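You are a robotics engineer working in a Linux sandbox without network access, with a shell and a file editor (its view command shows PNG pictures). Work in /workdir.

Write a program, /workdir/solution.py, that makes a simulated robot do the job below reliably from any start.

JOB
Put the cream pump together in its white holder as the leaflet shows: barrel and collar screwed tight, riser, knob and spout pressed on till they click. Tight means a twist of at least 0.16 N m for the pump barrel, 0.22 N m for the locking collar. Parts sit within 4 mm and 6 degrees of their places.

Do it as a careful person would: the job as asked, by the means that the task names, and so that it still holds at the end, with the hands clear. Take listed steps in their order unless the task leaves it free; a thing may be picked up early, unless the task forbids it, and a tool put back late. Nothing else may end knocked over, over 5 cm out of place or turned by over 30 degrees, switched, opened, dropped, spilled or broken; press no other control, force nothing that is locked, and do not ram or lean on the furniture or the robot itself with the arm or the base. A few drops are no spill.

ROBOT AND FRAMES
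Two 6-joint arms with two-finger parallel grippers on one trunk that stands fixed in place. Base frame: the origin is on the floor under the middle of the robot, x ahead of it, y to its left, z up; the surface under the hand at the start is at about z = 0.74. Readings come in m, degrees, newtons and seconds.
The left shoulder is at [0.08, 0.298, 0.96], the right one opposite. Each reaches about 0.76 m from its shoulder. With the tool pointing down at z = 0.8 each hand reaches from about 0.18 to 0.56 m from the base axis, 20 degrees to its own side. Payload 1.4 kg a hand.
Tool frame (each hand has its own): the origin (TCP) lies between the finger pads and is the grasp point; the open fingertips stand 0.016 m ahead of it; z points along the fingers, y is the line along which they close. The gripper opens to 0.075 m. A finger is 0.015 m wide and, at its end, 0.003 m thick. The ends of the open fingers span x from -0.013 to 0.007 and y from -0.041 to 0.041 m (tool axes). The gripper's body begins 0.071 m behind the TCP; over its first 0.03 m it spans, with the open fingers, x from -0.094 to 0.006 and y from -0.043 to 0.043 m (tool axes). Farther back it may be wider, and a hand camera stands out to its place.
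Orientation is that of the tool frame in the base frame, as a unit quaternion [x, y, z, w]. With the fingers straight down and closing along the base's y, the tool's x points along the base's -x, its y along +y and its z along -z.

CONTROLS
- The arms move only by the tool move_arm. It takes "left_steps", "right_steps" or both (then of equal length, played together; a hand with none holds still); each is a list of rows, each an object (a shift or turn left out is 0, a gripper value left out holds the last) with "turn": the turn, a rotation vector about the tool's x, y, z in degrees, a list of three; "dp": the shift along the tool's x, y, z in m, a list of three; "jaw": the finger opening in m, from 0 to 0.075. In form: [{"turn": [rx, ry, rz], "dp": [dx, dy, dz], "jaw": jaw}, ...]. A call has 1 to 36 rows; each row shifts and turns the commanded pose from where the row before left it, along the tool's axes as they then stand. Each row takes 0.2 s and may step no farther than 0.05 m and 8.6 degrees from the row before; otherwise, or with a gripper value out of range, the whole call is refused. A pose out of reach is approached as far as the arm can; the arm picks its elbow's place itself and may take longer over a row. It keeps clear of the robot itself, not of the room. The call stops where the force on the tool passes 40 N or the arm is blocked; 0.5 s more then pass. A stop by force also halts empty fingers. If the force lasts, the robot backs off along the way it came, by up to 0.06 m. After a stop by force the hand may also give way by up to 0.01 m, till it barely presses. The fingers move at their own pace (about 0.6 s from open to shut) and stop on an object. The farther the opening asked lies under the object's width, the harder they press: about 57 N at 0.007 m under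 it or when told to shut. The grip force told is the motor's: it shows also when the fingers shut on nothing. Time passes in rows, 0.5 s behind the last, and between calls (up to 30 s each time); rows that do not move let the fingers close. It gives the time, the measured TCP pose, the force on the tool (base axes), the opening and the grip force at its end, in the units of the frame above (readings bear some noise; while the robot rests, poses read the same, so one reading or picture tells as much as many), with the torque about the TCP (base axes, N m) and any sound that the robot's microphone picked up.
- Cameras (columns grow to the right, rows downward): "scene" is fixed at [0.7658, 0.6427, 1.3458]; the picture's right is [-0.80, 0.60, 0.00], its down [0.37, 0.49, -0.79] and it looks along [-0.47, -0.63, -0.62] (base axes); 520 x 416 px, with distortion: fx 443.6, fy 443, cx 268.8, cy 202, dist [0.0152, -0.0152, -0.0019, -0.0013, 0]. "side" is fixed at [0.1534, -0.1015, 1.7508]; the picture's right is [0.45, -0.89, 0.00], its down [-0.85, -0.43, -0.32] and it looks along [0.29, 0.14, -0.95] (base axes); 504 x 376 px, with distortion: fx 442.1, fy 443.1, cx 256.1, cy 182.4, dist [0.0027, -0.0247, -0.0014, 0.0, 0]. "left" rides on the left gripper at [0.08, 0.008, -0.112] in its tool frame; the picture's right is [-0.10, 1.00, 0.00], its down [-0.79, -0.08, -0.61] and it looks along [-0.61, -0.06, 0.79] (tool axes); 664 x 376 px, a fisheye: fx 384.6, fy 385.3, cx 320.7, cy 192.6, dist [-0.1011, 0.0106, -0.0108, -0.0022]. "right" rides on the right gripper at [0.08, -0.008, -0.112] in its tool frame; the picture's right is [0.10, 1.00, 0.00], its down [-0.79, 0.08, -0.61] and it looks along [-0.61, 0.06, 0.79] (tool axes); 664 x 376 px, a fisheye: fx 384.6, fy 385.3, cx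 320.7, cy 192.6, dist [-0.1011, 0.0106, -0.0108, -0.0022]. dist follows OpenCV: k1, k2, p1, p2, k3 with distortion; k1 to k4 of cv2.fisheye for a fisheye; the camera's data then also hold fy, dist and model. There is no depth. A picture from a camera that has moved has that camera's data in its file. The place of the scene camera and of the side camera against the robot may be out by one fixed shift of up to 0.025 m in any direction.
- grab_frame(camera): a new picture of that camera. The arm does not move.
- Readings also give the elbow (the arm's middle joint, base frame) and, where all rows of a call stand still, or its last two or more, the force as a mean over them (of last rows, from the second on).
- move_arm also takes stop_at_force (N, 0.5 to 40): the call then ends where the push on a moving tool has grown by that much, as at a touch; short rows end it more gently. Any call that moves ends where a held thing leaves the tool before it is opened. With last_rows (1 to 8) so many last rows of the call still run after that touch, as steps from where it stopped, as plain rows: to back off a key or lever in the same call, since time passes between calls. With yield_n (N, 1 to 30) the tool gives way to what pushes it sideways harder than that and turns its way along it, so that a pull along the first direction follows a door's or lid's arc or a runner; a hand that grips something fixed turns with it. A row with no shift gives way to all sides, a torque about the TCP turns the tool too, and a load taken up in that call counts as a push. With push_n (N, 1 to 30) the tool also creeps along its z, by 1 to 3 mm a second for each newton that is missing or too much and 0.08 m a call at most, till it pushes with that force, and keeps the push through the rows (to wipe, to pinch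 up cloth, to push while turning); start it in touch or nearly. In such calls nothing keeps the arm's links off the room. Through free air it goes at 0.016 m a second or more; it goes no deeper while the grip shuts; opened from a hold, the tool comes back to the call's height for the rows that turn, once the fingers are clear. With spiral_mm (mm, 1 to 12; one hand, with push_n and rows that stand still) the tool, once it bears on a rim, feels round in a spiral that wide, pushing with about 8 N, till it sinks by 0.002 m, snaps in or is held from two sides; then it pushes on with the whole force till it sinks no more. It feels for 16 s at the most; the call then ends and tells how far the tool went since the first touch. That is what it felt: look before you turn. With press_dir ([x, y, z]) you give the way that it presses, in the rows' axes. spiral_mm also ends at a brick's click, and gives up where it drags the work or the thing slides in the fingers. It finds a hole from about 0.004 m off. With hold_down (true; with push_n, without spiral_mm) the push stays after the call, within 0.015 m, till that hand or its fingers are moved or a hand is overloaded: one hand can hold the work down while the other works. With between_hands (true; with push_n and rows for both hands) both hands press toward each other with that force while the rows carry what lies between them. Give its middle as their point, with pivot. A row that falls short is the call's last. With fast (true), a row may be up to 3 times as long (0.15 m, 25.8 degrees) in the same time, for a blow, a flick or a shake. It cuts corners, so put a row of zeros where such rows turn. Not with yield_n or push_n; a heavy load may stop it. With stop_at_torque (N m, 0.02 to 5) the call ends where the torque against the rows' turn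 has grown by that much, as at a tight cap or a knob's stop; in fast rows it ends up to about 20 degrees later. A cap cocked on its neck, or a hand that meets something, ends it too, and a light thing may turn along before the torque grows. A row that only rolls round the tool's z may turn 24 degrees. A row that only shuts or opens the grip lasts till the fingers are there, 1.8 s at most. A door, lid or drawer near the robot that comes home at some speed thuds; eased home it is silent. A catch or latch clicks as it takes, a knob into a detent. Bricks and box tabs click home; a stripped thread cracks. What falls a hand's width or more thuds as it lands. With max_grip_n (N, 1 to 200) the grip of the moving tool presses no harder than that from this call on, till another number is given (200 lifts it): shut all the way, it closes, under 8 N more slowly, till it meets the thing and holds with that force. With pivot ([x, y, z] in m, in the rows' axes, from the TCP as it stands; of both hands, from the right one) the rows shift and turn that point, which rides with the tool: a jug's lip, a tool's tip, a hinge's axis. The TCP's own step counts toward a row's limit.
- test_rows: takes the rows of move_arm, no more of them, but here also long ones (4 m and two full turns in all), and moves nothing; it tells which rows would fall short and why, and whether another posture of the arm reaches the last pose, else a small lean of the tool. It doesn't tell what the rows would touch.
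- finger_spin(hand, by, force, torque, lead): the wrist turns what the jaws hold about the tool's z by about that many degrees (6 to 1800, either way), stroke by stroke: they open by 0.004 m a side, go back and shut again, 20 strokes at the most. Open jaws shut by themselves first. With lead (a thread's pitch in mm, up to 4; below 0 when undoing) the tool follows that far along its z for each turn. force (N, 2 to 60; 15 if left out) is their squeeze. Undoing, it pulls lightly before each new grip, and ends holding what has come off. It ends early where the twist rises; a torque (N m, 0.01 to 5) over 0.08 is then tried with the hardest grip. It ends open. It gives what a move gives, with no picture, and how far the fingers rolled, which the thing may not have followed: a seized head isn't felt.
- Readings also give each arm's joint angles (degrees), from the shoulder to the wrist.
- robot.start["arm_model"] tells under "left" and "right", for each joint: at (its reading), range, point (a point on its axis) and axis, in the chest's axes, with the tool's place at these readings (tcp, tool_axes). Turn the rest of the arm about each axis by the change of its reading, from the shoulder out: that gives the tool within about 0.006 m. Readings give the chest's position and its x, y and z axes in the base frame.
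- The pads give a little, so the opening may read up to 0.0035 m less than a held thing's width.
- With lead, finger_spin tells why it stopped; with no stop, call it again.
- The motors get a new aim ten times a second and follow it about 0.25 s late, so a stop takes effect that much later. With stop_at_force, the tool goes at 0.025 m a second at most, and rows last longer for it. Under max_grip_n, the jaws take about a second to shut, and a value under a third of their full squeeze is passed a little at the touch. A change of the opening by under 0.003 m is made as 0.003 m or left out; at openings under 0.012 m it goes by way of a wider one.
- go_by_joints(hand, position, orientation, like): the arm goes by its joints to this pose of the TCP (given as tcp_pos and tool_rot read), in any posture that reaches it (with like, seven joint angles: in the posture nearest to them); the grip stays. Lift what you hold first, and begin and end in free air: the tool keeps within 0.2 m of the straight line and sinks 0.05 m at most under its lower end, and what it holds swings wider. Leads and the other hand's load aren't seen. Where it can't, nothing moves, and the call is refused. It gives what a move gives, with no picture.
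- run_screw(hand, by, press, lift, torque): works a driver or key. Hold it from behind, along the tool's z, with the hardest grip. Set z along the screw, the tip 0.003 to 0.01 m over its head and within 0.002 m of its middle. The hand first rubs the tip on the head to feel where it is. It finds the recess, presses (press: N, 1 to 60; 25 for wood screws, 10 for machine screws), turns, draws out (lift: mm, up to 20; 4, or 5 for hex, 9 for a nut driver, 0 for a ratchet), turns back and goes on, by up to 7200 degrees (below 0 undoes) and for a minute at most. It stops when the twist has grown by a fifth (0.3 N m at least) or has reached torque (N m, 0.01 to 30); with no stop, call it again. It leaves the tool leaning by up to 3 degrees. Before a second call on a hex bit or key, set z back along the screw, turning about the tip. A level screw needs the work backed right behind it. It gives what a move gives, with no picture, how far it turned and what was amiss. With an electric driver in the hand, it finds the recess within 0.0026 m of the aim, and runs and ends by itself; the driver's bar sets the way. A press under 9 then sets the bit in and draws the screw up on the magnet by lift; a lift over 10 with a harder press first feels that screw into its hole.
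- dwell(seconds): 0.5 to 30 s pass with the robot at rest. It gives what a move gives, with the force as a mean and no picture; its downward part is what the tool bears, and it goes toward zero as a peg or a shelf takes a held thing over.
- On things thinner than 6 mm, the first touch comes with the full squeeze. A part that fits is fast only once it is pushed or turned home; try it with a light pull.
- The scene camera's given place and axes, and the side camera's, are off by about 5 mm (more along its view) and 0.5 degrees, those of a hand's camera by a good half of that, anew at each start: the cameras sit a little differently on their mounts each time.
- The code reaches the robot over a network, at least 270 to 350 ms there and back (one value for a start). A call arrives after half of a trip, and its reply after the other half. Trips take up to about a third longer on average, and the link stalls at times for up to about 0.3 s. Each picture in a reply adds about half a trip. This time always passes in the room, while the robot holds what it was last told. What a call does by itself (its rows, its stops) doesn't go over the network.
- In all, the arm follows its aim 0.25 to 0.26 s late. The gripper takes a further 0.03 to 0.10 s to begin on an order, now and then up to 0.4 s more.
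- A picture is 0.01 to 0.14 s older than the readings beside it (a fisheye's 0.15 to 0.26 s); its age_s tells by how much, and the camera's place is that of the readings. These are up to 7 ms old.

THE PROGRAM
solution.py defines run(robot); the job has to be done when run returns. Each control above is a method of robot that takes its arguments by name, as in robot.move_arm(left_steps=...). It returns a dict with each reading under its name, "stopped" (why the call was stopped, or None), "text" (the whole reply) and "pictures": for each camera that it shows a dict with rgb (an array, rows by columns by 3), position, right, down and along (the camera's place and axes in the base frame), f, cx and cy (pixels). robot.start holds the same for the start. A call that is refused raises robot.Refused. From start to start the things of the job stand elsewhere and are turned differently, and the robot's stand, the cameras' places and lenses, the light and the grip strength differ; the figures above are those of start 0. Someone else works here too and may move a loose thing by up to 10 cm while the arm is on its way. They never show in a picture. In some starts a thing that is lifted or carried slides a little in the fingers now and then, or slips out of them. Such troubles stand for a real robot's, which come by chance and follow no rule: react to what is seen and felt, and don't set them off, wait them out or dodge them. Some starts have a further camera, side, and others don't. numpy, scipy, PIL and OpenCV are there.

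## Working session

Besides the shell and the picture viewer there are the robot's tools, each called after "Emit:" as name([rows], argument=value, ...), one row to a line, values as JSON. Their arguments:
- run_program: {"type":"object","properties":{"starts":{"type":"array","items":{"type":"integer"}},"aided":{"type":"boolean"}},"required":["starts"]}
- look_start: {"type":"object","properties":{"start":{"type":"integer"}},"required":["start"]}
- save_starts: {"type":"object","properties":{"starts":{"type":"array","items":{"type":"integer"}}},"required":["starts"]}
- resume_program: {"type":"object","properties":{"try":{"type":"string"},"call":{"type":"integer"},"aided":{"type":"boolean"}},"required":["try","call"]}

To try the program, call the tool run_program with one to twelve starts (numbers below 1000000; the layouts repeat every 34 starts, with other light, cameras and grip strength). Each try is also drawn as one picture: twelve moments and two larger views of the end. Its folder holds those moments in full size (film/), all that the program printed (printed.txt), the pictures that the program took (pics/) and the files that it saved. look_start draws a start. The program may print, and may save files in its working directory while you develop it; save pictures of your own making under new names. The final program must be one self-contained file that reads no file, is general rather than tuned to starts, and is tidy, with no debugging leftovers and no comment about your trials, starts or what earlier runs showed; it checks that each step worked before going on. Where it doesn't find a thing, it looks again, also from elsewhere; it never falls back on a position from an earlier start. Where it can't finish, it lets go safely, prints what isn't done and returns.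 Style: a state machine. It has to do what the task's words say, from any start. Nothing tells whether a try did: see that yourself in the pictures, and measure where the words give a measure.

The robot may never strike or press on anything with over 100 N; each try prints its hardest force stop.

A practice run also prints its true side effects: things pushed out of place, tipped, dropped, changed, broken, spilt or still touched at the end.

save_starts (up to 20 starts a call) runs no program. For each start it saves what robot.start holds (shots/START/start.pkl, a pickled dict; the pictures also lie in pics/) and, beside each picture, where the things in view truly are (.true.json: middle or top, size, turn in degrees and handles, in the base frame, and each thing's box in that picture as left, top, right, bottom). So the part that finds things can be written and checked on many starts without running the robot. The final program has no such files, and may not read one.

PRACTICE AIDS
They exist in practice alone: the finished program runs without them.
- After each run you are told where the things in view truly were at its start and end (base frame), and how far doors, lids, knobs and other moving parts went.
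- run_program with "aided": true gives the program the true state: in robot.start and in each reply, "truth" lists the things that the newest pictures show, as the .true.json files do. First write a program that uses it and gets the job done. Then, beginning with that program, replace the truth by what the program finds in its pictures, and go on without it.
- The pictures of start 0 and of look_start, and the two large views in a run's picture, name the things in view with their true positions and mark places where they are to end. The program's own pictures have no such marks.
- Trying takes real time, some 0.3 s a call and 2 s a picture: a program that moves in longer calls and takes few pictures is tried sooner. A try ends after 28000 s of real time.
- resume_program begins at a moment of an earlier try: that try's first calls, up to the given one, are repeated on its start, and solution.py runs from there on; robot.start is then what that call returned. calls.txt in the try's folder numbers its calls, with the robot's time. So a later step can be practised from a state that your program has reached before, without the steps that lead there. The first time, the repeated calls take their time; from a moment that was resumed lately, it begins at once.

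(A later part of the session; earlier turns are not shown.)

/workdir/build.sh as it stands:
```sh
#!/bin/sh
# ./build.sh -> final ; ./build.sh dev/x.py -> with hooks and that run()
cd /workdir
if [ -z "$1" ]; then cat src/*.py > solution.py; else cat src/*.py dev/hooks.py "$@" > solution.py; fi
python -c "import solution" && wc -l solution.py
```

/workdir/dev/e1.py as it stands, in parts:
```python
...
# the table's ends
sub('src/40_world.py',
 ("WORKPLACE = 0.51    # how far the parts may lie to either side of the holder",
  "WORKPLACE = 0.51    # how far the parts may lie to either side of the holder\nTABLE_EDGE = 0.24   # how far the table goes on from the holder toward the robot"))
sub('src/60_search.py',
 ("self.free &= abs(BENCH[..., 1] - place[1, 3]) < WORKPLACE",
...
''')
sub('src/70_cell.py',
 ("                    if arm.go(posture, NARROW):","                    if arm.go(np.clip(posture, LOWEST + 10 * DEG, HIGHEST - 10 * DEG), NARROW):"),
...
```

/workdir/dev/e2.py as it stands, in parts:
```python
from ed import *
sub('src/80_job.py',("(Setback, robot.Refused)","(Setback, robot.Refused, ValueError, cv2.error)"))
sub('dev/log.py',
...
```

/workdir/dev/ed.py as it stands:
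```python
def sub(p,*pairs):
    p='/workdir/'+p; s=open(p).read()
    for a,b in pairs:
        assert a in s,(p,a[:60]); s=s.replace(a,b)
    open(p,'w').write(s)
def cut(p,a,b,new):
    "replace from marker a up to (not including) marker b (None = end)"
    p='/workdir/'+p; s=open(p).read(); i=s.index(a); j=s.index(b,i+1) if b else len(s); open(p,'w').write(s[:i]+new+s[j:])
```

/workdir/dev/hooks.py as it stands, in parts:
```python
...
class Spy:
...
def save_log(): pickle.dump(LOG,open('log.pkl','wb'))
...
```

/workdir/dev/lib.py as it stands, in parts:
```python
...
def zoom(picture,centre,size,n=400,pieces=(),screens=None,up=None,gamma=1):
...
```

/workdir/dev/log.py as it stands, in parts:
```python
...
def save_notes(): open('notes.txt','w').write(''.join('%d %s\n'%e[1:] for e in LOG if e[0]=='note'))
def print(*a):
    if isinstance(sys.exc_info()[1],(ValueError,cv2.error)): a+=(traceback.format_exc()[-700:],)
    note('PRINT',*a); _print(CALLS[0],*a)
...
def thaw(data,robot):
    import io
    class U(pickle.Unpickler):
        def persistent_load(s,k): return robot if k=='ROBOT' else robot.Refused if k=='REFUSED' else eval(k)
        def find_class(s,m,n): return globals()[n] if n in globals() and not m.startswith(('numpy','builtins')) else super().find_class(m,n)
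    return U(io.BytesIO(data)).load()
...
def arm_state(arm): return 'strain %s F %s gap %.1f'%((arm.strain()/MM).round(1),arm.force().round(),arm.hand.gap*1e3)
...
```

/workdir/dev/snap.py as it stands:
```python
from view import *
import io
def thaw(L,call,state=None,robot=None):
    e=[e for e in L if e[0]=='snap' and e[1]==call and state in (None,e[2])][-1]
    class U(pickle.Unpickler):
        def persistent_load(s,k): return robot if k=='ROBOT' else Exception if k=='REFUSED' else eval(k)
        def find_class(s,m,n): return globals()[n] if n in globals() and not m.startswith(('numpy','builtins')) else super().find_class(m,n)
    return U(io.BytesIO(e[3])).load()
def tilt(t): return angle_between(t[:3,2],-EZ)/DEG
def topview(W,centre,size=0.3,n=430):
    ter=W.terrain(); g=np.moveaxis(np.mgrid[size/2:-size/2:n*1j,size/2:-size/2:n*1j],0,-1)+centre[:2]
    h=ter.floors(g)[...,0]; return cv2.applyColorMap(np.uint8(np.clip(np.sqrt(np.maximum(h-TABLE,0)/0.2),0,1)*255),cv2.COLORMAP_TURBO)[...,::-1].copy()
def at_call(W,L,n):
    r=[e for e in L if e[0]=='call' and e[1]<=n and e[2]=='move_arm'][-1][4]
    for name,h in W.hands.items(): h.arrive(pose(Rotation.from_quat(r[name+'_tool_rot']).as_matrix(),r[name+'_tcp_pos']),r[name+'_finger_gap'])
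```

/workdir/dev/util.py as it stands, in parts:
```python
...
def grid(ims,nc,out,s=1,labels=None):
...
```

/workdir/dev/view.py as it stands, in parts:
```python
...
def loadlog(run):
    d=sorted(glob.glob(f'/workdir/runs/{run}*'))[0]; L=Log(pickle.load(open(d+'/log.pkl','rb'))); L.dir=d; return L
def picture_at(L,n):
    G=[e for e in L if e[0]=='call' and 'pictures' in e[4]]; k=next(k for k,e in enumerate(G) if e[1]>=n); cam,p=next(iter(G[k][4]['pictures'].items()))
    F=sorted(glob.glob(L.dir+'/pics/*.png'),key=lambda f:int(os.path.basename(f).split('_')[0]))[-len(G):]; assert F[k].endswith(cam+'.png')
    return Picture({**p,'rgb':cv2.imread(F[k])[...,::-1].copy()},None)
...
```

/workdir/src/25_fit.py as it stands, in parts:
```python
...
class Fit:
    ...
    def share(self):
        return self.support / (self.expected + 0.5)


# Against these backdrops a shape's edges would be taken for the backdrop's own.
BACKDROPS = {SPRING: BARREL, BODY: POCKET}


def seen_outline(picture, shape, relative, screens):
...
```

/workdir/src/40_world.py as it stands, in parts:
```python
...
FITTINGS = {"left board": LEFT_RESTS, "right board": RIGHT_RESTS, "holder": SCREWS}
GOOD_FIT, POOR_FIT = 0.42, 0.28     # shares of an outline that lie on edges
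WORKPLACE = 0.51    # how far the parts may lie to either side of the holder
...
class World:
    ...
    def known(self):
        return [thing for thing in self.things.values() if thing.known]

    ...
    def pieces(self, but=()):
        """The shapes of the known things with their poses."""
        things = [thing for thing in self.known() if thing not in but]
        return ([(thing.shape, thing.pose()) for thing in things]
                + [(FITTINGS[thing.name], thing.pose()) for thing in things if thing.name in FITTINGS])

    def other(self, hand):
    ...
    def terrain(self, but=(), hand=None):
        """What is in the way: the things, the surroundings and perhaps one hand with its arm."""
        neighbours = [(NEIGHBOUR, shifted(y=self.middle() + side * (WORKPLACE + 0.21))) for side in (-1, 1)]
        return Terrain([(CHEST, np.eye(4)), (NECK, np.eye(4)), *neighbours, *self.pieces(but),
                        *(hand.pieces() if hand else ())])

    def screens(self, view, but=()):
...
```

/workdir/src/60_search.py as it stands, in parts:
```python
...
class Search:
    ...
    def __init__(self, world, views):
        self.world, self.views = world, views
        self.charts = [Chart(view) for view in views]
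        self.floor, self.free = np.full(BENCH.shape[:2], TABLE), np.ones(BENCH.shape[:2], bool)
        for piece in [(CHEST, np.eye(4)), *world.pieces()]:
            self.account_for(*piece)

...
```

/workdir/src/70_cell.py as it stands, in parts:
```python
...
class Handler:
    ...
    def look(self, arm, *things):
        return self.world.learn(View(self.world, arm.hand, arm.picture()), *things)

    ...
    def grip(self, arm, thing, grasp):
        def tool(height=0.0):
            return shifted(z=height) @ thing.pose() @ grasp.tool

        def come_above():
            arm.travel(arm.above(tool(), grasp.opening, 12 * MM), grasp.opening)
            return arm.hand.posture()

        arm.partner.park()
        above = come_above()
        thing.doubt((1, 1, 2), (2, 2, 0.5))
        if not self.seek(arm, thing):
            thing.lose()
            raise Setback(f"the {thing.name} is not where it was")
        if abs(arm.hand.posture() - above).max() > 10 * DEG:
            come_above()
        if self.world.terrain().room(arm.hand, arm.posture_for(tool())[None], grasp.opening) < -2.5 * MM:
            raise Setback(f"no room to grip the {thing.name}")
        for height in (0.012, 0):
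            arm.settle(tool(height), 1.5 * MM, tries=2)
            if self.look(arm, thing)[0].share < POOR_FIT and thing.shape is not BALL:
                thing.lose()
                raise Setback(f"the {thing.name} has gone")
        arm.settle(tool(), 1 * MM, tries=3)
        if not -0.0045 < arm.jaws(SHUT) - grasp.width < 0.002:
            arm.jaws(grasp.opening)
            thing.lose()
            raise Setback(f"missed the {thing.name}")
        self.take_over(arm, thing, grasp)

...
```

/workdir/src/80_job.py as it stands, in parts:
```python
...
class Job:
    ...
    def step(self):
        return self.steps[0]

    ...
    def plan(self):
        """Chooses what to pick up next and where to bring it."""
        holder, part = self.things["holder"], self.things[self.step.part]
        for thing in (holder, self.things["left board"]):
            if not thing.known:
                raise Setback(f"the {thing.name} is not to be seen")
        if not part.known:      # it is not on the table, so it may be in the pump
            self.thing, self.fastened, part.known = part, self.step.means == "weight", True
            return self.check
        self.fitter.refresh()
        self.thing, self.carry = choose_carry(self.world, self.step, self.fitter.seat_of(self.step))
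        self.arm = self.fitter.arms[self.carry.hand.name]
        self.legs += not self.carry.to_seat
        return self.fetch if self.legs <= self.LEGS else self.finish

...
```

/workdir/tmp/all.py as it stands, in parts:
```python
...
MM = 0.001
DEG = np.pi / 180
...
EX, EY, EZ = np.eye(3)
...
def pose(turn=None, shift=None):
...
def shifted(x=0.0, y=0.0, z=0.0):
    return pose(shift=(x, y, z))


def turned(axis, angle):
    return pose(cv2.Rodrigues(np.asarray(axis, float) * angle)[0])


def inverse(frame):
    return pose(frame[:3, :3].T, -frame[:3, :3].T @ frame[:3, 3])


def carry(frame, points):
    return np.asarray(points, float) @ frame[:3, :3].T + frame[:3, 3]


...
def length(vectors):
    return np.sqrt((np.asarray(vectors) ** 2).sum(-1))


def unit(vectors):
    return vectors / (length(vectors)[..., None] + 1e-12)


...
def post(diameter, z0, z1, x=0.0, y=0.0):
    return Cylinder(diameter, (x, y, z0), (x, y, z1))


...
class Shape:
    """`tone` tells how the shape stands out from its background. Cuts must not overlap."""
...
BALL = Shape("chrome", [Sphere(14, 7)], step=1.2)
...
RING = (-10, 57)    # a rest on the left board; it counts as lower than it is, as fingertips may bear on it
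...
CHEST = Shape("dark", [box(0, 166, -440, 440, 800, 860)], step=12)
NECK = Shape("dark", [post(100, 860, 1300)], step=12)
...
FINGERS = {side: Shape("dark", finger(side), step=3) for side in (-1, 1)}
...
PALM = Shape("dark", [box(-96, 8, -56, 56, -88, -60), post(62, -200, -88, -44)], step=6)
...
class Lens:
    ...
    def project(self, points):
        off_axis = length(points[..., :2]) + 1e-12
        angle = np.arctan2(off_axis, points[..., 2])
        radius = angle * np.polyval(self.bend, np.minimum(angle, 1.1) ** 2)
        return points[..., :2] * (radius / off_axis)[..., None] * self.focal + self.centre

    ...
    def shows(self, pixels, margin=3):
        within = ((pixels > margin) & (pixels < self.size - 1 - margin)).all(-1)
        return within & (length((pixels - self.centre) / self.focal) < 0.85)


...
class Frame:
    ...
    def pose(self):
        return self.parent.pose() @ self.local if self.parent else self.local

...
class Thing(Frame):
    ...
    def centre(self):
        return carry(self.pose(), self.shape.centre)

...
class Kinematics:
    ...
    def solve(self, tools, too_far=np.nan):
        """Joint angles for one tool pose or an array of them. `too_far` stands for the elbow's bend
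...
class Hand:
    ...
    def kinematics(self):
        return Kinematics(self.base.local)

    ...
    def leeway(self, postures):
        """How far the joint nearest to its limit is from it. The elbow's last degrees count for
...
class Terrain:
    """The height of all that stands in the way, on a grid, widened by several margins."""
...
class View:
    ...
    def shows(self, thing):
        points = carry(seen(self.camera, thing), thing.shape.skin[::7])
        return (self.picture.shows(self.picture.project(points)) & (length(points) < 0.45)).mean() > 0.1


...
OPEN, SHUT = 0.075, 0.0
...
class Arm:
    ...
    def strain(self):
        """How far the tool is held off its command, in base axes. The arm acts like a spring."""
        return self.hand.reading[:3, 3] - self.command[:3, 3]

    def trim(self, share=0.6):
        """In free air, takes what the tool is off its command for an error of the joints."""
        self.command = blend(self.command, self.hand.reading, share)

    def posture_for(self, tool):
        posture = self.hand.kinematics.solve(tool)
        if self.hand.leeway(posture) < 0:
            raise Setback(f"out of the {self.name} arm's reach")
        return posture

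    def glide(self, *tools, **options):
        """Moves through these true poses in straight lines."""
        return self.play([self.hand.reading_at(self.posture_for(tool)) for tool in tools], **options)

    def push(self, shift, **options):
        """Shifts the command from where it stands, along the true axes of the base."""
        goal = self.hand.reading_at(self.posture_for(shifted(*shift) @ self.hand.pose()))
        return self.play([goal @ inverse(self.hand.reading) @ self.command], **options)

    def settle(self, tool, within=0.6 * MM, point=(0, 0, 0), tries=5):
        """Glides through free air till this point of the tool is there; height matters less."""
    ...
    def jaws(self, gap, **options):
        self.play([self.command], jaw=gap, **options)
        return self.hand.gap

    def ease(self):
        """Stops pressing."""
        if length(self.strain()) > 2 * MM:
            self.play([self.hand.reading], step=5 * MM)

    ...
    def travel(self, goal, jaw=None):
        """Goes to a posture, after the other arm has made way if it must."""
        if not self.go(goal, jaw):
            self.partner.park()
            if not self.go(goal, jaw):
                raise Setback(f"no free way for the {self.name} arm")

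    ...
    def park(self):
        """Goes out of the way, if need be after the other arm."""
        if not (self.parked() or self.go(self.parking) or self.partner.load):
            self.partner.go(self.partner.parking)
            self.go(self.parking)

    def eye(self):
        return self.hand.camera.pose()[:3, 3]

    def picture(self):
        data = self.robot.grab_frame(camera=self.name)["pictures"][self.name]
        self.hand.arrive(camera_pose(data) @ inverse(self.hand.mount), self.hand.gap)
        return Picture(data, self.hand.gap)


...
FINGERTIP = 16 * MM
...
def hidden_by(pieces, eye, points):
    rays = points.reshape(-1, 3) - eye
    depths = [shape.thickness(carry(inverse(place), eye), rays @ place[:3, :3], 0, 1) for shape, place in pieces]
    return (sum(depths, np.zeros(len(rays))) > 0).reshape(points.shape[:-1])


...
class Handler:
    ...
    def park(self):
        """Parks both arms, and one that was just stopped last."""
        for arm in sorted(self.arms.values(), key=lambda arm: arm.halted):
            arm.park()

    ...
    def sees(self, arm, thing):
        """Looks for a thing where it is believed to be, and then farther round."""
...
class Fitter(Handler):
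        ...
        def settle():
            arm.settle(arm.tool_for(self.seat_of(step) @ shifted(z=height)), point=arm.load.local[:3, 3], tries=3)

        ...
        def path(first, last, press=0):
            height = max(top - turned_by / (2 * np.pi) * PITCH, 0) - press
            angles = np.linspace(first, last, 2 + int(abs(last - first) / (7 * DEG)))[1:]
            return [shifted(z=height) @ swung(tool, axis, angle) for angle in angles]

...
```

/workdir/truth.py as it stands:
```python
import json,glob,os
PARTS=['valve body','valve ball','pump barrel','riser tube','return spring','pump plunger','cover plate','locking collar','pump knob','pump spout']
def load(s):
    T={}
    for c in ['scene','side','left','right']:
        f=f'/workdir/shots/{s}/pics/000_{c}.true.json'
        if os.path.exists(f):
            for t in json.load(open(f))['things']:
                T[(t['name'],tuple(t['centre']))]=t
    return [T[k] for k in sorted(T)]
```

View /workdir/tmp/a.png

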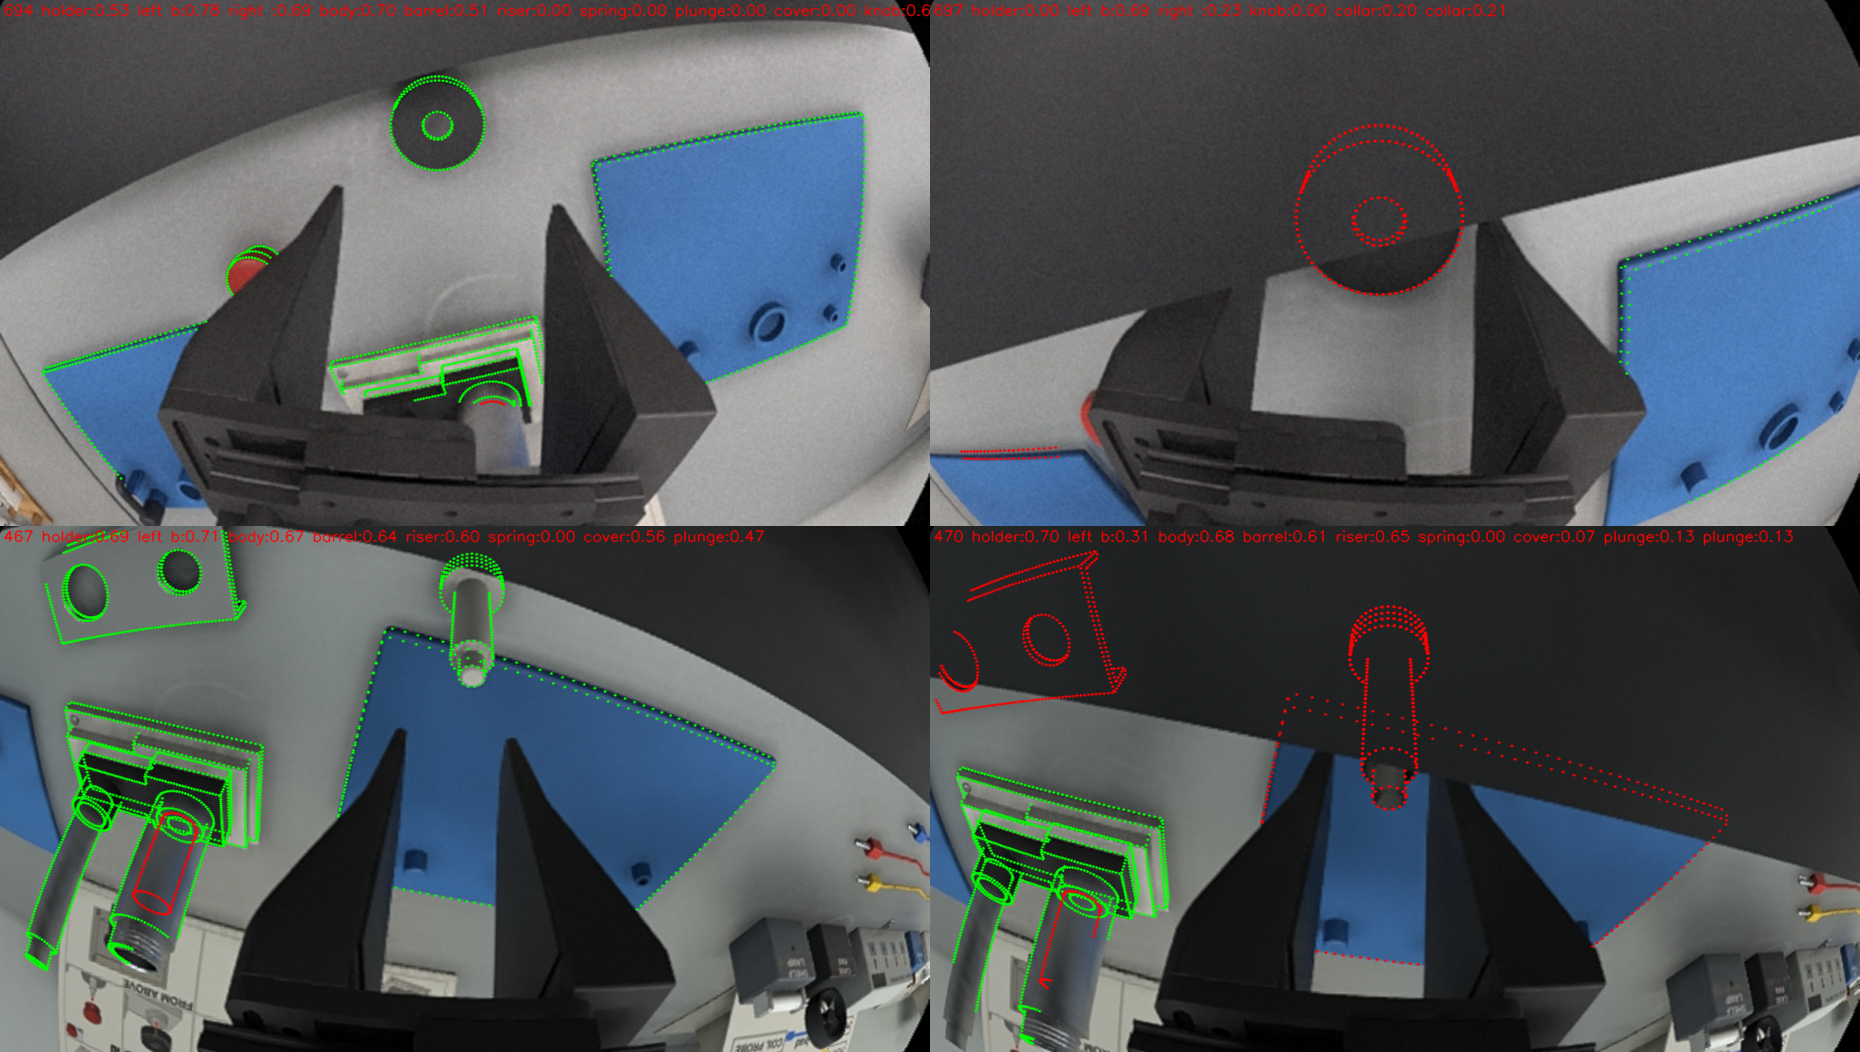

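```bash
cd /workdir/dev && python - <<'E'
from ed import *
sub('src/40_world.py',('''        """The shapes of the known things with their poses."""
        things = [thing for thing in self.known() if thing not in but]
        return ([(thing.shape, thing.pose()) for thing in things]
                + [(FITTINGS[thing.name], thing.pose()) for thing in things if thing.name in FITTINGS])
''','''        """The shapes of the robot's chest and of the known things, with their poses."""
        things = [thing for thing in self.known() if thing not in but]
        return [(CHEST, np.eye(4)), *((thing.shape, thing.pose()) for thing in things),
                *((FITTINGS[thing.name], thing.pose()) for thing in things if thing.name in FITTINGS)]
'''),('''        return Terrain([(CHEST, np.eye(4)), (NECK, np.eye(4)), *neighbours, *self.pieces(but),
                        *(hand.pieces() if hand else ())])
''','''        return Terrain([(NECK, np.eye(4)), *neighbours, *self.pieces(but), *(hand.pieces() if hand else ())])
'''),('GOOD_FIT, POOR_FIT = 0.42, 0.28     # shares of an outline that lie on edges','GOOD_FIT = 0.42     # the share of an outline that lies on edges'))
sub('src/60_search.py',('for piece in [(CHEST, np.eye(4)), *world.pieces()]:','for piece in world.pieces():'))
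sub('src/25_fit.py',('''        return self.support / (self.expected + 0.5)
''','''        return self.support / (self.expected + 0.5)

    @property
    def absent(self):
        """Whether the shape ought to show well, and doesn't."""
        return self.expected > 25 and self.share < 0.28
'''))
sub('src/70_cell.py',('if self.look(arm, thing)[0].share < POOR_FIT and thing.shape is not BALL:','if self.look(arm, thing)[0].absent and thing.shape is not BALL:'))
sub('src/80_job.py',('''            self.thing, self.fastened, part.known = part, self.step.means == "weight", True
''','''            self.thing, self.fastened, part.known = part, self.step.means == "weight", True
            part.missed_at.clear()
'''))
E
awk '$1>=44 && $1<=60 || $1>=174 && $1<=240' ../runs/037_start97/notes.txt | grep -v "^[0-9]*      [a-z]* *[a-z]* \[" | cut -c1-170 | head -50; python - <<'E'
from snap import *
L=loadlog('037_start97')
for e in L:
    if e[0]=='call' and 175<=e[1]<=187:
        r=e[4]
        if e[2]=='move_arm': print(e[1],len(e[3].get('left_steps',[])),e[3].get('left_steps',[{}])[0].get('jaw'),r['left_tcp_pos'],r['left_force'],r['left_finger_gap'],r['left_finger_force'],r['stopped'])
        else: print(e[1],e[2])
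E
```

```text
44 == plan body t=106 cpu=49 mem=337
44   plan body [441. 412. 766.] t5 y-119 | left cost 3.1 at [35.  0. 33.] tilt 44>40 seat
44 == fetch body t=106 cpu=50 mem=342
46     look l body 0.68/96 body [441. 411. 766.] t6 y-119
48     look l body 0.61/121 body [441. 411. 766.] t6 y-119
50     look l body 0.59/141 body [440. 411. 766.] t6 y-119
51   < grip strain [ 0.5 -0.7 -0.6] F [1. 4. 0.] gap 31.5 off [ 0.  -0.   0.2 -0.4 -0.9  0.1]
53     look l body 0.65/140 [  71.7 -124.   -27.2   33.7   30.4   22.8]
53 == insert body t=149 cpu=51 mem=342
54   > move_arm stopped in row 10 (left hand): the held thing left the tool; the commanded pose is now the measured one stopped in row 10 (left hand): the held thing left
54 PRINT Setback: the body slipped out of the fingers.
54 == recover body t=153 cpu=51 mem=342
54 == survey body t=153 cpu=51 mem=342
174     look r holder 0.64/87 body 0.65/36 [-0.1 -0.2  0.   0.3  0.9  0.3]
174   < measure True [-0.1 -0.2  0.   0.3  0.9 -0.7] strain [ 0.4 -0.1 -0.2] F [-0. -1. -3.] gap 42.3
174 == advance body t=442 cpu=89 mem=372
174 PRINT The body is in place.
174 == plan first ball t=442 cpu=89 mem=372
174   plan first ball [531. 246. 755.] t0 y0 | left cost 13.2 at [0. 0. 7.] tilt 0>0 ('to', array([442., 320., 748.]), np.float64(1.0))
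174 == fetch first ball t=442 cpu=90 mem=372
177     look l 
179     look l first ball 0.75/13 first ball [530. 247. 754.] t0 y-0
182     look l first ball 0.79/14 first ball [530. 247. 754.] t0 y-0
186   < grip strain [-1.1  0.2  2. ] F [ 4. -2. 29.] gap 10.9 off [-0.5 -0.5  0.4  1.4 -1.4 -4.6]
187   > move_arm stopped in row 3 (left hand): the held thing left the tool; the commanded pose is now the measured one stopped in row 3 (left hand): the held thing left 
187 PRINT Setback: the first ball slipped out of the fingers.
187 == recover first ball t=466 cpu=91 mem=372
187 == survey first ball t=466 cpu=92 mem=372
224 == plan first ball t=563 cpu=107 mem=372
224   plan first ball [527. 252. 755.] t0 y0 | left cost 8.6 at [0. 0. 7.] tilt 0>0 ('to', array([442., 320., 748.]), np.float64(1.0))
224 == fetch first ball t=563 cpu=108 mem=374
226     look l 
228     look l first ball 0.75/13 first ball [524. 251. 755.] t0 y0
231     look l first ball 0.65/13 first ball [524. 251. 755.] t0 y0
235   < grip strain [ 4.  -0.3  0.9] F [-4. -3. 28.] gap 11.2 off [-0.4  0.1 -0.  -0.3 -1.2 -2. ]
236   > move_arm stopped in row 3 (left hand): the held thing left the tool; the commanded pose is now the measured one stopped in row 3 (left hand): the held thing left 
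236 PRINT Setback: the first ball slipped out of the fingers.
236 == recover first ball t=594 cpu=109 mem=374
236 == survey first ball t=594 cpu=109 mem=374
175 0 None [0.5411, -0.0297, 0.8258] [0.8, -0.7, -2.3] 0.0423 0.0 None
176 15 0.026000000000000002 [0.5283, 0.245, 0.8096] [-0.2, -0.2, 1.3] 0.0262 0.0 None
177 grab_frame
178 3 None [0.5266, 0.2444, 0.7784] [-11.5, 1.8, 1.7] 0.0262 0.0 None
179 grab_frame
180 1 None [0.5245, 0.2448, 0.771] [7.4, -0.9, 12.7] 0.0262 0.1 None
181 1 None [0.5242, 0.2455, 0.7702] [-1.8, -0.6, 15.9] 0.0262 0.0 None
182 grab_frame
183 1 None [0.5234, 0.2457, 0.769] [3.9, -1.4, 21.7] 0.0262 0.0 None
184 1 None [0.5223, 0.2458, 0.7676] [-1.2, -0.1, 26.6] 0.0262 0.0 None
185 1 None [0.5217, 0.2459, 0.7669] [-1.5, -0.7, 28.2] 0.0262 0.0 None
186 1 0.0 [0.5213, 0.2461, 0.767] [3.9, -2.4, 29.1] 0.0109 52.1 None
187 3 None [0.5193, 0.2509, 0.7781] [-1.7, 0.0, 0.1] 0.0 36.3 stopped in row 3 (left hand): the held thing left the tool; the commanded pose is now the measured one
```

```bash
cd /workdir/dev && cat > r1.py <<'E'
"fit ring dims from logged pictures"
from snap import *
import itertools
V=[]
for run in ('037_start97','037_start95','037_start86','037_start92'):
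    L=loadlog(run); c=[]
    for e in L:
        if e[0]=='fit' and e[3]=='left board' and e[6]>0.6:
            p=carry(e[5],np.r_[RING,6]*MM); c.append((length(p),e))
    n=0; seen_=set()
    for d,e in sorted(c,key=lambda x:x[0]):
        if e[1] in seen_ or e[1]<45: continue
        p=picture_at(L,e[1]); hand=inverse(e[8])@e[10]; scr=[(PALM,hand)]+[(FINGERS[s],hand@shifted(y=s*e[9]/2)) for s in (-1,1)]
        q=carry(e[5],np.r_[RING,6]*MM)
        if p.shows(p.project(q),40) and not hidden_by(scr,np.zeros(3),q):
            seen_.add(e[1]); V.append((run,e[1],p,e[5],scr,d)); n+=1
            if n>=3: break
ims=[]
for run,n,p,rel,scr,d in V:
    sh=Shape("plain",[post(float(sys.argv[1]),0,float(sys.argv[3]),*RING)],[post(float(sys.argv[2]),0,float(sys.argv[3]),*RING)])
    ims.append(zoom(p,carry(rel,sh.centre),0.06,400,[(sh,rel)],scr,inverse(rel)[2,:3],0.5))
grid(ims,4,'/workdir/tmp/a.png',1,['%s %d %.2f'%(v[0][-2:],v[1],v[5]) for v in V])
E
python r1.py 37 28 12
```

```text
(no output)
```

View /workdir/tmp/a.png

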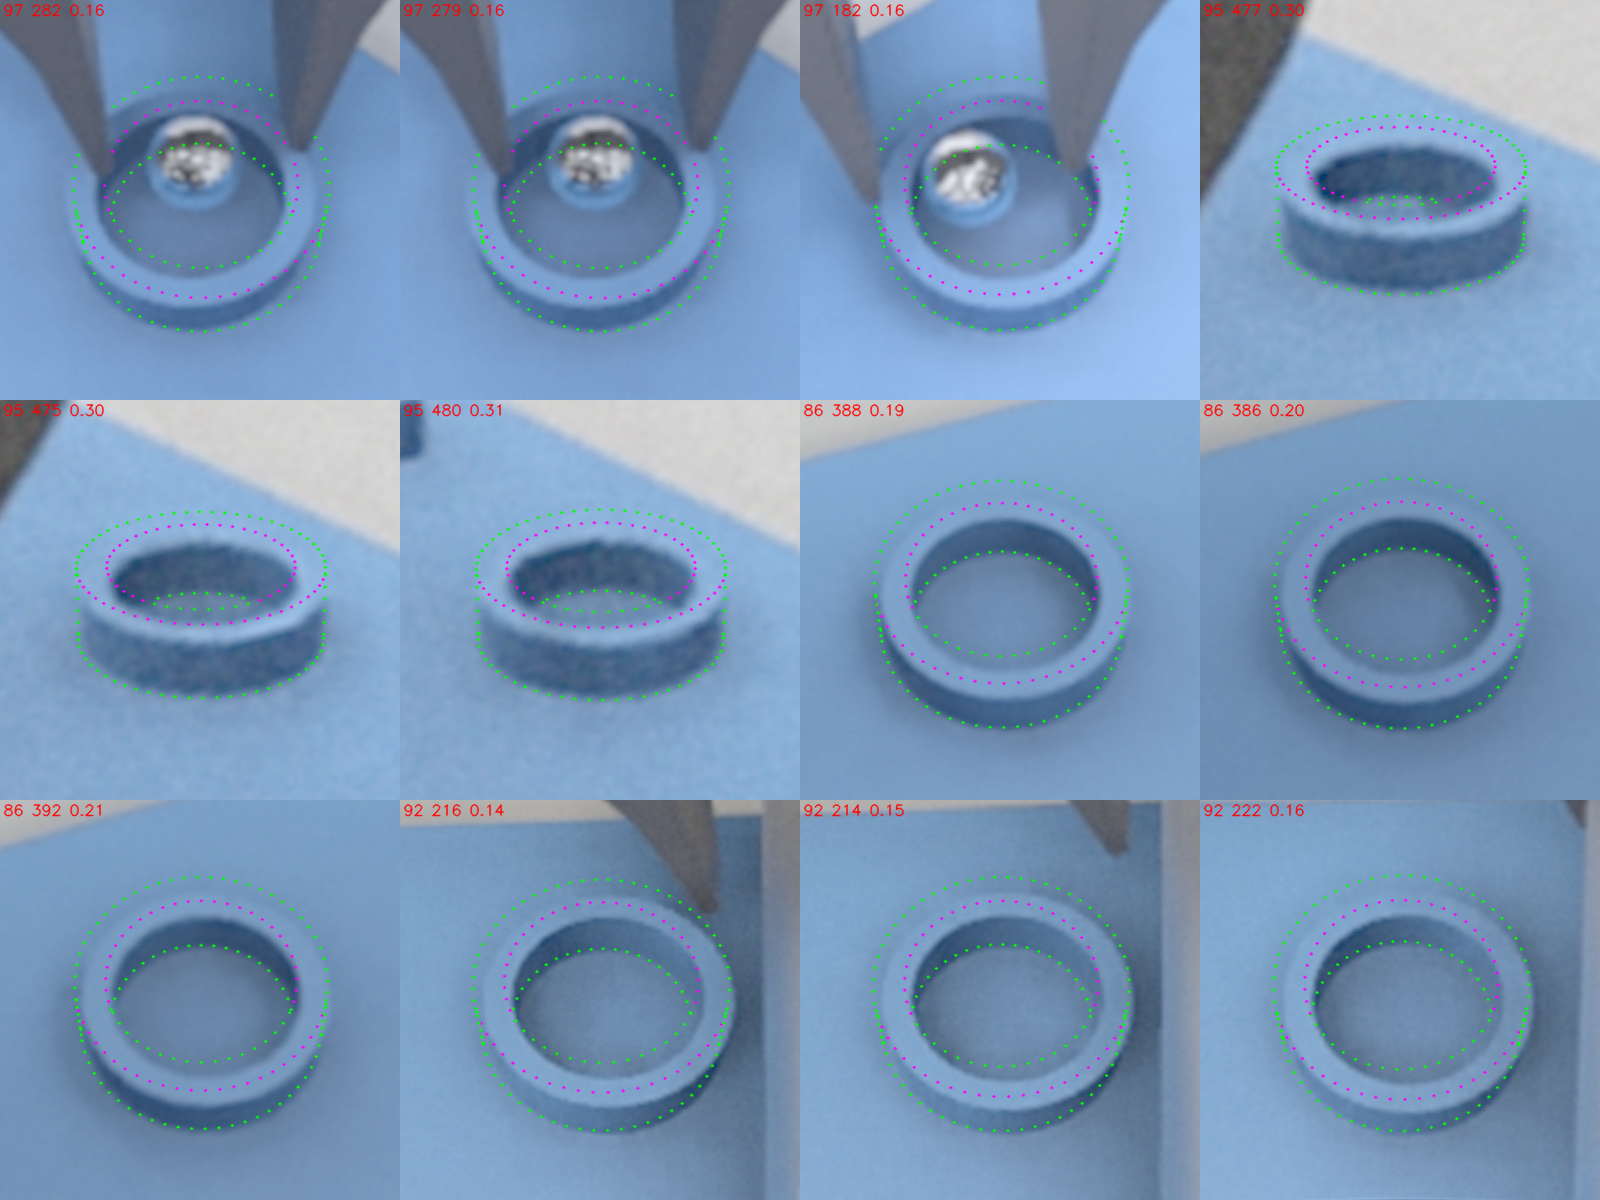

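```bash
cd /workdir/dev && python r1.py 36.5 27.5 9; python - <<'E'
from snap import *
L=loadlog('037_start97')
for e in L:
    if e[0]=='call' and (224<=e[1]<=236 or 274<=e[1]<=287):
        r=e[4]
        if e[2]=='move_arm': print(e[1],len(e[3].get('left_steps',[])),e[3].get('left_steps',[{}])[0].get('jaw'),r['left_tcp_pos'],r['left_force'],r['left_finger_gap'],r['left_finger_force'])
    if e[0]=='fit' and e[3]=='left board' and 175<=e[1]<=287 and e[1] in (177,179,182,226,228,231,277,279,282):
        hand=inverse(e[8])@e[10]; T=inverse(e[5])@hand
        print('   ',e[1],'share %.2f'%e[6],'tip in ring coords',((carry(T,(0,0,0.016))-np.r_[RING,0]*MM)*1e3).round(1),'x',T[:3,0].round(2),'z',T[:3,2].round(3))
E
grep "< grip" ../runs/037_start8[3-7]/notes.txt | grep "gap 1[0-4]" | cut -c1-120 | head
```

```text
    177 share 0.83 tip in ring coords [-2.2  8.4 49.5] x [-0.44 -0.9   0.01] z [-0.014 -0.004 -1.   ]
    179 share 0.85 tip in ring coords [-1.6  8.3 17.5] x [-0.44 -0.9   0.  ] z [-0.002 -0.003 -1.   ]
    182 share 0.85 tip in ring coords [-1.3  6.4 11.8] x [-0.44 -0.9   0.01] z [ 0.002 -0.009 -1.   ]
224 0 None [0.2312, 0.4666, 1.0107] [-0.3, -0.1, 0.5] 0.014 0.1
225 21 0.026000000000000002 [0.521, 0.2512, 0.808] [-4.1, -0.2, 0.7] 0.0259 0.0
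    226 share 0.81 tip in ring coords [-5.9  1.8 50.6] x [-1.   -0.08 -0.01] z [ 0.009 -0.003 -1.   ]
227 3 None [0.5183, 0.2516, 0.775] [2.3, -0.1, 2.3] 0.0259 0.0
    228 share 0.84 tip in ring coords [-5.7 -0.8 16.8] x [-1.   -0.07 -0.  ] z [ 0.003 -0.004 -1.   ]
229 1 None [0.5179, 0.2527, 0.769] [0.7, -1.7, 12.9] 0.0259 0.1
230 1 None [0.5176, 0.2529, 0.7683] [0.7, -4.1, 17.6] 0.0255 0.2
    231 share 0.83 tip in ring coords [-5.8 -0.8 12.7] x [-1.   -0.06  0.02] z [-0.02  -0.011 -1.   ]
232 1 None [0.5174, 0.2535, 0.7671] [-6.0, -3.2, 24.7] 0.0255 0.1
233 1 None [0.5149, 0.254, 0.7645] [-2.9, -4.9, 29.0] 0.0255 0.1
234 1 None [0.5139, 0.2543, 0.7615] [-4.5, -3.7, 27.9] 0.0255 0.1
235 1 0.0 [0.519, 0.2534, 0.7617] [-4.2, -3.4, 28.2] 0.0112 52.2
236 3 None [0.5238, 0.2556, 0.7754] [-1.1, 1.5, 1.0] 0.0 40.4
274 0 None [0.2318, 0.4665, 1.0081] [0.5, -0.5, 0.1] 0.014 0.2
275 19 0.026000000000000002 [0.5289, 0.2442, 0.8118] [-8.0, -0.6, 0.7] 0.0259 0.1
277 3 None [0.5319, 0.2486, 0.7783] [5.7, 0.2, -0.1] 0.0259 0.1
278 1 None [0.5292, 0.2492, 0.7745] [10.0, 0.0, -0.7] 0.0259 0.1
    279 share 0.84 tip in ring coords [-6.1  5.9 12.2] x [ 0.75 -0.66  0.01] z [ 0.011 -0.002 -1.   ]
280 1 None [0.5284, 0.2485, 0.7725] [5.9, 1.0, 9.6] 0.0259 0.1
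281 1 None [0.5284, 0.249, 0.7719] [6.8, -0.8, 13.4] 0.0259 0.1
    282 share 0.84 tip in ring coords [-6.2  5.9 12.1] x [ 0.75 -0.66  0.01] z [ 0.01   0.001 -1.   ]
283 1 None [0.5275, 0.2481, 0.7709] [7.4, 0.2, 19.2] 0.0259 0.1
284 1 None [0.5269, 0.2481, 0.7696] [-0.3, 0.9, 23.4] 0.0259 0.0
285 1 None [0.5255, 0.2484, 0.7685] [-1.8, 0.9, 25.9] 0.0259 0.1
286 1 0.0 [0.5249, 0.2483, 0.7686] [0.2, 1.5, 25.9] 0.0112 51.8
287 4 None [0.518, 0.2453, 0.7791] [0.4, 0.5, 2.4] 0.0 39.7
../runs/037_start83/notes.txt:94   < grip strain [0.4 0.5 0.4] F [1. 0. 2.] gap 12.2 off [-0.1  0.  -0.2 -0.1 -0.3 -0.9]
../runs/037_start83/notes.txt:120   < grip strain [2.3 0.  0.2] F [-3. -1.  2.] gap 12.2 off [-0.2  0.2 -0.1 -0.9 -0.9  
../runs/037_start83/notes.txt:394   < grip strain [ 0.1 -0.  -0.4] F [-6.  2.  1.] gap 12.9 off [ 0.1 -0.   0.1  0.1  0.
../runs/037_start84/notes.txt:87   < grip strain [ 0.3 -0.5  0.3] F [ 6. -0.  2.] gap 12.2 off [-0.1  0.   0.2  0.2  0.8
../runs/037_start84/notes.txt:120   < grip strain [0.4 0.5 0.2] F [0. 0. 0.] gap 12.2 off [ 0.3  0.  -0.4  0.  -0.5 -0.5
../runs/037_start84/notes.txt:419   < grip strain [-0.7  0.7  0.1] F [0. 1. 3.] gap 12.7 off [ 0.  -0.1  0.   0.2  0.1 -
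../runs/037_start85/notes.txt:108   < grip strain [-0.5  0.8 -0.3] F [-2.  1.  6.] gap 12.1 off [-0.2  0.1  0.2 -0.3 -0.
../runs/037_start85/notes.txt:164   < grip strain [0.3 1.3 0. ] F [-1.  0.  4.] gap 12.6 off [-0.  -0.1 -0.2 -0.4  0.1 -
../runs/037_start85/notes.txt:412   < grip strain [-0.5 -0.3 -0. ] F [-0. -0.  3.] gap 12.9 off [ 0.   0.   0.3 -0.9  0.
../runs/037_start86/notes.txt:83   < grip strain [-0.  -0.1  0.3] F [-0. -0.  4.] gap 12.1 off [-0.   0.3 -0.1 -0.5 -0. 
```

```bash
cd /workdir/dev && cat hooks.py | head -60; cat > x21.py <<'E'
PITCH_=10
def run(robot):
    robot=Spy(robot)
    try:
        L=pickle.load(open('/workdir/runs/037_start97/log.pkl','rb')); e=[e for e in L if e[0]=='snap' and e[1]==174 and e[2]=='plan'][0]
        job=thaw(e[3],robot); CALLS[0]=174; del L
        F=job.fitter; W=job.world; arm=F.arms['left']; ball=W.things['first ball']; board=W.things['left board']; hand=arm.hand
        def ring(): return carry(board.pose(),np.r_[RING,0]*MM)
        def tip(): return ((carry(hand.pose(),(0,0,0.016))-ring())*1e3).round(1)
        def say(tag): print(tag,tip(),arm_state(arm))
        arm.partner.park()
        def choose():
            out=(ball.centre()-ring())*(1,1,0); best=[]
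            for sgn in (1,-1):
                y=sgn*unit(out); R=pose(np.c_[np.cross(y,-EZ),y,-EZ])
                for p in (PITCH_,-PITCH_):
                    T=R@turned(EY,p*DEG)@shifted(z=2.5*MM-FINGERTIP)
                    if T[2,0]<=1e-6: best.append((hand.leeway(hand.kinematics.solve(shifted(*ball.centre())@T)),T))
            print('leeway',[round(b[0]/DEG) for b in best],'out',(out*1e3).round(1)); return max(best,key=lambda b:b[0])[1]
        T=choose()
        # touch the bare board
        spot=carry(board.pose(),np.r_[np.add(RING,(0,-45)),7]*MM)
        arm.travel(arm.posture_for(shifted(*spot+0.04*EZ)@T),0.0155); F.look(arm)
        arm.settle(shifted(*spot+0.004*EZ)@T); F.look(arm); say('over board')
        for i in range(6):
            arm.push(-2*MM*EZ,step=1.1*MM); say(' down')
            if arm.strain()[2]>3*MM: break
        arm.ease(); arm.glide(shifted(*spot+0.03*EZ)@T); arm.glide(shifted(*ball.centre()+0.03*EZ)@T); arm.trim()
        F.sees(arm,ball); T=choose()
        def over(): return shifted(*ball.centre()+0.012*EZ)@T
        arm.settle(over()); F.look(arm,ball); arm.settle(over()); F.look(arm,ball); say('over ball'); print('ball',((ball.centre()-ring())*1e3).round(1))
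        for i in range(6):
            arm.push(-1.5*MM*EZ,step=1.1*MM); say(' down')
            if arm.strain()[2]>2*MM: break
        arm.picture()
        for i in range(8):
            miss=(ring()-carry(hand.pose(),(0,0,FINGERTIP-2.5*MM)))*(1,1,0)
            arm.push(miss*min(1,2*MM/length(miss))+EZ*(arm.strain()[2]-3*MM),step=1.1*MM); say(' slide')
            if tip()[2]<6: break
        arm.picture()
        arm.jaws(SHUT); say('shut'); arm.picture()
        arm.push(0.025*EZ,step=0.008); say('up'); arm.picture()
    except BaseException: print(traceback.format_exc()[-900:])
    save_log(); save_notes()
E
cd .. && ./build.sh dev/log.py dev/x21.py
```

```text
# ---- dev hooks ----
import pickle, time, traceback
LOG=[]; CALLS=[0]
def note(*a):
    LOG.append(('note',CALLS[0],' '.join(map(str,a))))
class Spy:
    def __init__(s,robot): s._r=robot; s.start=robot.start; s.Refused=robot.Refused; s.truth=robot.start.get('truth')
    def __getattr__(s,name):
        if name.startswith('_'): raise AttributeError(name)
        f=getattr(s._r,name)
        def g(**k):
            if CALLS[0]>1500: raise KeyboardInterrupt
            r=f(**k); CALLS[0]+=1
            if r.get('truth') is not None: s.truth=r['truth']
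            rr={a:b for a,b in r.items() if a!='pictures'}
            if r.get('pictures'): rr['pictures']={c:{a:b for a,b in p.items() if a!='rgb'} for c,p in r['pictures'].items()}
            rr.pop('text',0); rr.pop('truth',0); LOG.append(('call',CALLS[0],name,k,rr))
            extra=[l for l in r['text'].splitlines() if not l.startswith(('left_','right_','chest','time_s','left joints','right joints'))]
            if name!='grab_frame' and (extra or r.get('stopped')): note('  >',name,r.get('stopped'),' | '.join(extra)[:300])
            return r
        return g
_match=World.match
def match_logged(self,sights,*a,**k):
    before=[seen(v.camera,t) for v,t in sights]; fits=_match(self,sights,*a,**k)
    for (view,t),b,fit in zip(sights,before,fits): C=view.camera.pose(); LOG.append(('fit',view.picture.call,view.hand.name,t.name,b,fit.relative,fit.share,fit.expected,C,view.picture.gap,C@view.robot[0][1],seen(view.camera,t)))
    return fits
_pinit=Picture.__init__
def pinit(self,*a): _pinit(self,*a); self.call=CALLS[0]
Picture.__init__=pinit
World.match=match_logged
def save_log(): pickle.dump(LOG,open('log.pkl','wb'))
def snapshot(name,obj):
    pickle.dump(obj,open(f'snap_{name}.pkl','wb')); note('SNAP',name)
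np.set_printoptions(precision=2,suppress=True,linewidth=200)
2692 solution.py
```

Emit:
resume_program(try="037_start97", call=174)

```text
start 97: the program ran to its end; ended at 500 s after 43 calls; force stops 0; side effects: none; picture: runs/038_start97/film.png
truly, at the start (base frame, m): valve body middle [0.437, 0.408, 0.767], turned -119.0 degrees; valve ball middle [0.628, 0.19, 0.747], turned -168.0 degrees; valve ball middle [0.524, 0.245, 0.755], turned 34.0 degrees; return spring middle [0.417, 0.215, 0.775], turned 10.0 degrees; pump plunger middle [0.382, 0.269, 0.785], turned 33.0 degrees; cover plate middle [0.533, -0.193, 0.754], turned 20.0 degrees; pump barrel middle [0.367, 0.129, 0.764], turned -161.0 degrees; riser tube middle [0.527, -0.286, 0.808], turned -94.0 degrees; locking collar middle [0.365, -0.364, 0.757], turned -54.0 degrees; pump knob middle [0.621, -0.072, 0.752], turned -82.0 degrees; pump spout middle [0.522, -0.361, 0.779], turned -94.0 degrees; green plug middle [0.35, 0.558, 0.747], turned -90.0 degrees; red plug middle [0.434, 0.558, 0.747], turned -90.0 degrees; blue plug middle [0.392, 0.628, 0.747], turned -90.0 degrees; drying board middle [0.477, -0.282, 0.76], turned -94.0 degrees; yellow plug middle [0.476, 0.628, 0.747], turned -90.0 degrees
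truly, at the end (base frame, m): valve body middle [0.538, 0.001, 0.768], turned -90.0 degrees; valve ball middle [0.628, 0.19, 0.747], turned -168.0 degrees; valve ball middle [0.523, 0.244, 0.755], turned 24.0 degrees; return spring middle [0.418, 0.215, 0.775], turned 10.0 degrees; pump plunger middle [0.382, 0.269, 0.785], turned 33.0 degrees; cover plate middle [0.533, -0.193, 0.754], turned 20.0 degrees; pump barrel middle [0.367, 0.129, 0.764], turned -162.0 degrees; riser tube middle [0.527, -0.286, 0.808], turned -94.0 degrees; locking collar middle [0.365, -0.364, 0.757], turned -54.0 degrees; pump knob middle [0.621, -0.072, 0.752], turned -82.0 degrees; pump spout middle [0.522, -0.361, 0.779], turned -94.0 degrees; drying board middle [0.462, 0.254, 0.752], turned -109.0 degrees; red plug middle [0.434, 0.558, 0.747], turned -90.0 degrees; green plug middle [0.35, 0.558, 0.747], turned -90.0 degrees; leaflet middle [0.788, -0.038, 0.873], turned -100.0 degrees; drying board middle [0.477, -0.282, 0.76], turned -94.0 degrees
175 leeway [22, 22] out [ 6.4 -1.4  0. ]
183 over board [-40.4  14.2   9.2] strain [0.9 0.4 0.3] F [-5.  0.  1.] gap 15.4
184  down [-41.1  14.1   8.1] strain [0.3 0.3 1.2] F [0. 0. 1.] gap 15.4
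185  down [-41.8  14.4   5.8] strain [-0.3  0.6  1. ] F [-1.  0.  2.] gap 15.4
186  down [-42.6  14.1   3.9] strain [-1.2  0.3  1.1] F [-1. -0.  2.] gap 15.4
187  down [-42.7  14.5   2.9] strain [-1.2  0.8  2.1] F [-1. -1.  6.] gap 15.4
188  down [-42.9  14.    2.7] strain [-1.4  0.3  3.9] F [ 3. -0.  8.] gap 15.4
192 leeway [23, -5] out [6.1 2.9 0. ]
201 over ball [ 4.8  1.4 16.4] strain [-0.5  0.4 -0.3] F [-0.  0.  0.] gap 15.4
201 ball [5.7 0.9 7.6]
202  down [ 4.6  1.1 16.2] strain [-0.7  0.2  1. ] F [ 5. -0.  1.] gap 15.4
203  down [ 4.6  1.1 15.9] strain [-0.7  0.2  2.2] F [1. 0. 2.] gap 15.4
205  slide [ 3.9  0.2 13.6] strain [0.4 0.2 1.1] F [ 5. -1. -0.] gap 15.4
206  slide [ 3.5  0.  13.4] strain [2.  0.3 2.7] F [8. 0. 3.] gap 15.4
207  slide [ 3.5 -0.1 13.3] strain [3.8 0.4 2.8] F [8. 0. 1.] gap 15.4
208  slide [ 3.4 -0.1 13.4] strain [5.7 0.5 3. ] F [8. 0. 1.] gap 15.4
209  slide [ 3.1 -0.4 13.1] strain [7.4 0.4 2.7] F [7. 0. 2.] gap 15.4
210  slide [ 2.8 -0.5 12.9] strain [8.9 0.3 2.6] F [7. 1. 3.] gap 15.4
211  slide [ 2.4 -0.3 12.8] strain [10.5  0.5  2.8] F [7. 0. 2.] gap 15.7
212  slide [ 1.2 -0.5 12.7] strain [11.2  0.3  2.9] F [7. 1. 1.] gap 15.4
214 shut [-6.  -1.  13.4] strain [ 4.3 -0.1  3.9] F [-0.  0.  2.] gap 0.0
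216 up [-8.7 -0.7 32.5] strain [ 1.7  0.2 -1.8] F [-1.  1. -2.] gap 0.0
```

```bash
cd /workdir/dev && ls ../runs/038_start97/pics | tail -8; python - <<'E'
from lib import *
F=sorted(glob.glob('/workdir/runs/038_start97/pics/*left.png'),key=lambda f:int(os.path.basename(f).split('_')[0]))[-6:]
grid([cv2.resize(cv2.imread(f)[110:250,230:410,::-1],None,fx=3,fy=3,interpolation=cv2.INTER_CUBIC) for f in F],3,'/workdir/tmp/a.png',1,[os.path.basename(f) for f in F])
E
```

```text
239_left.json
239_left.png
248_left.json
248_left.png
250_left.json
250_left.png
252_left.json
252_left.png
```

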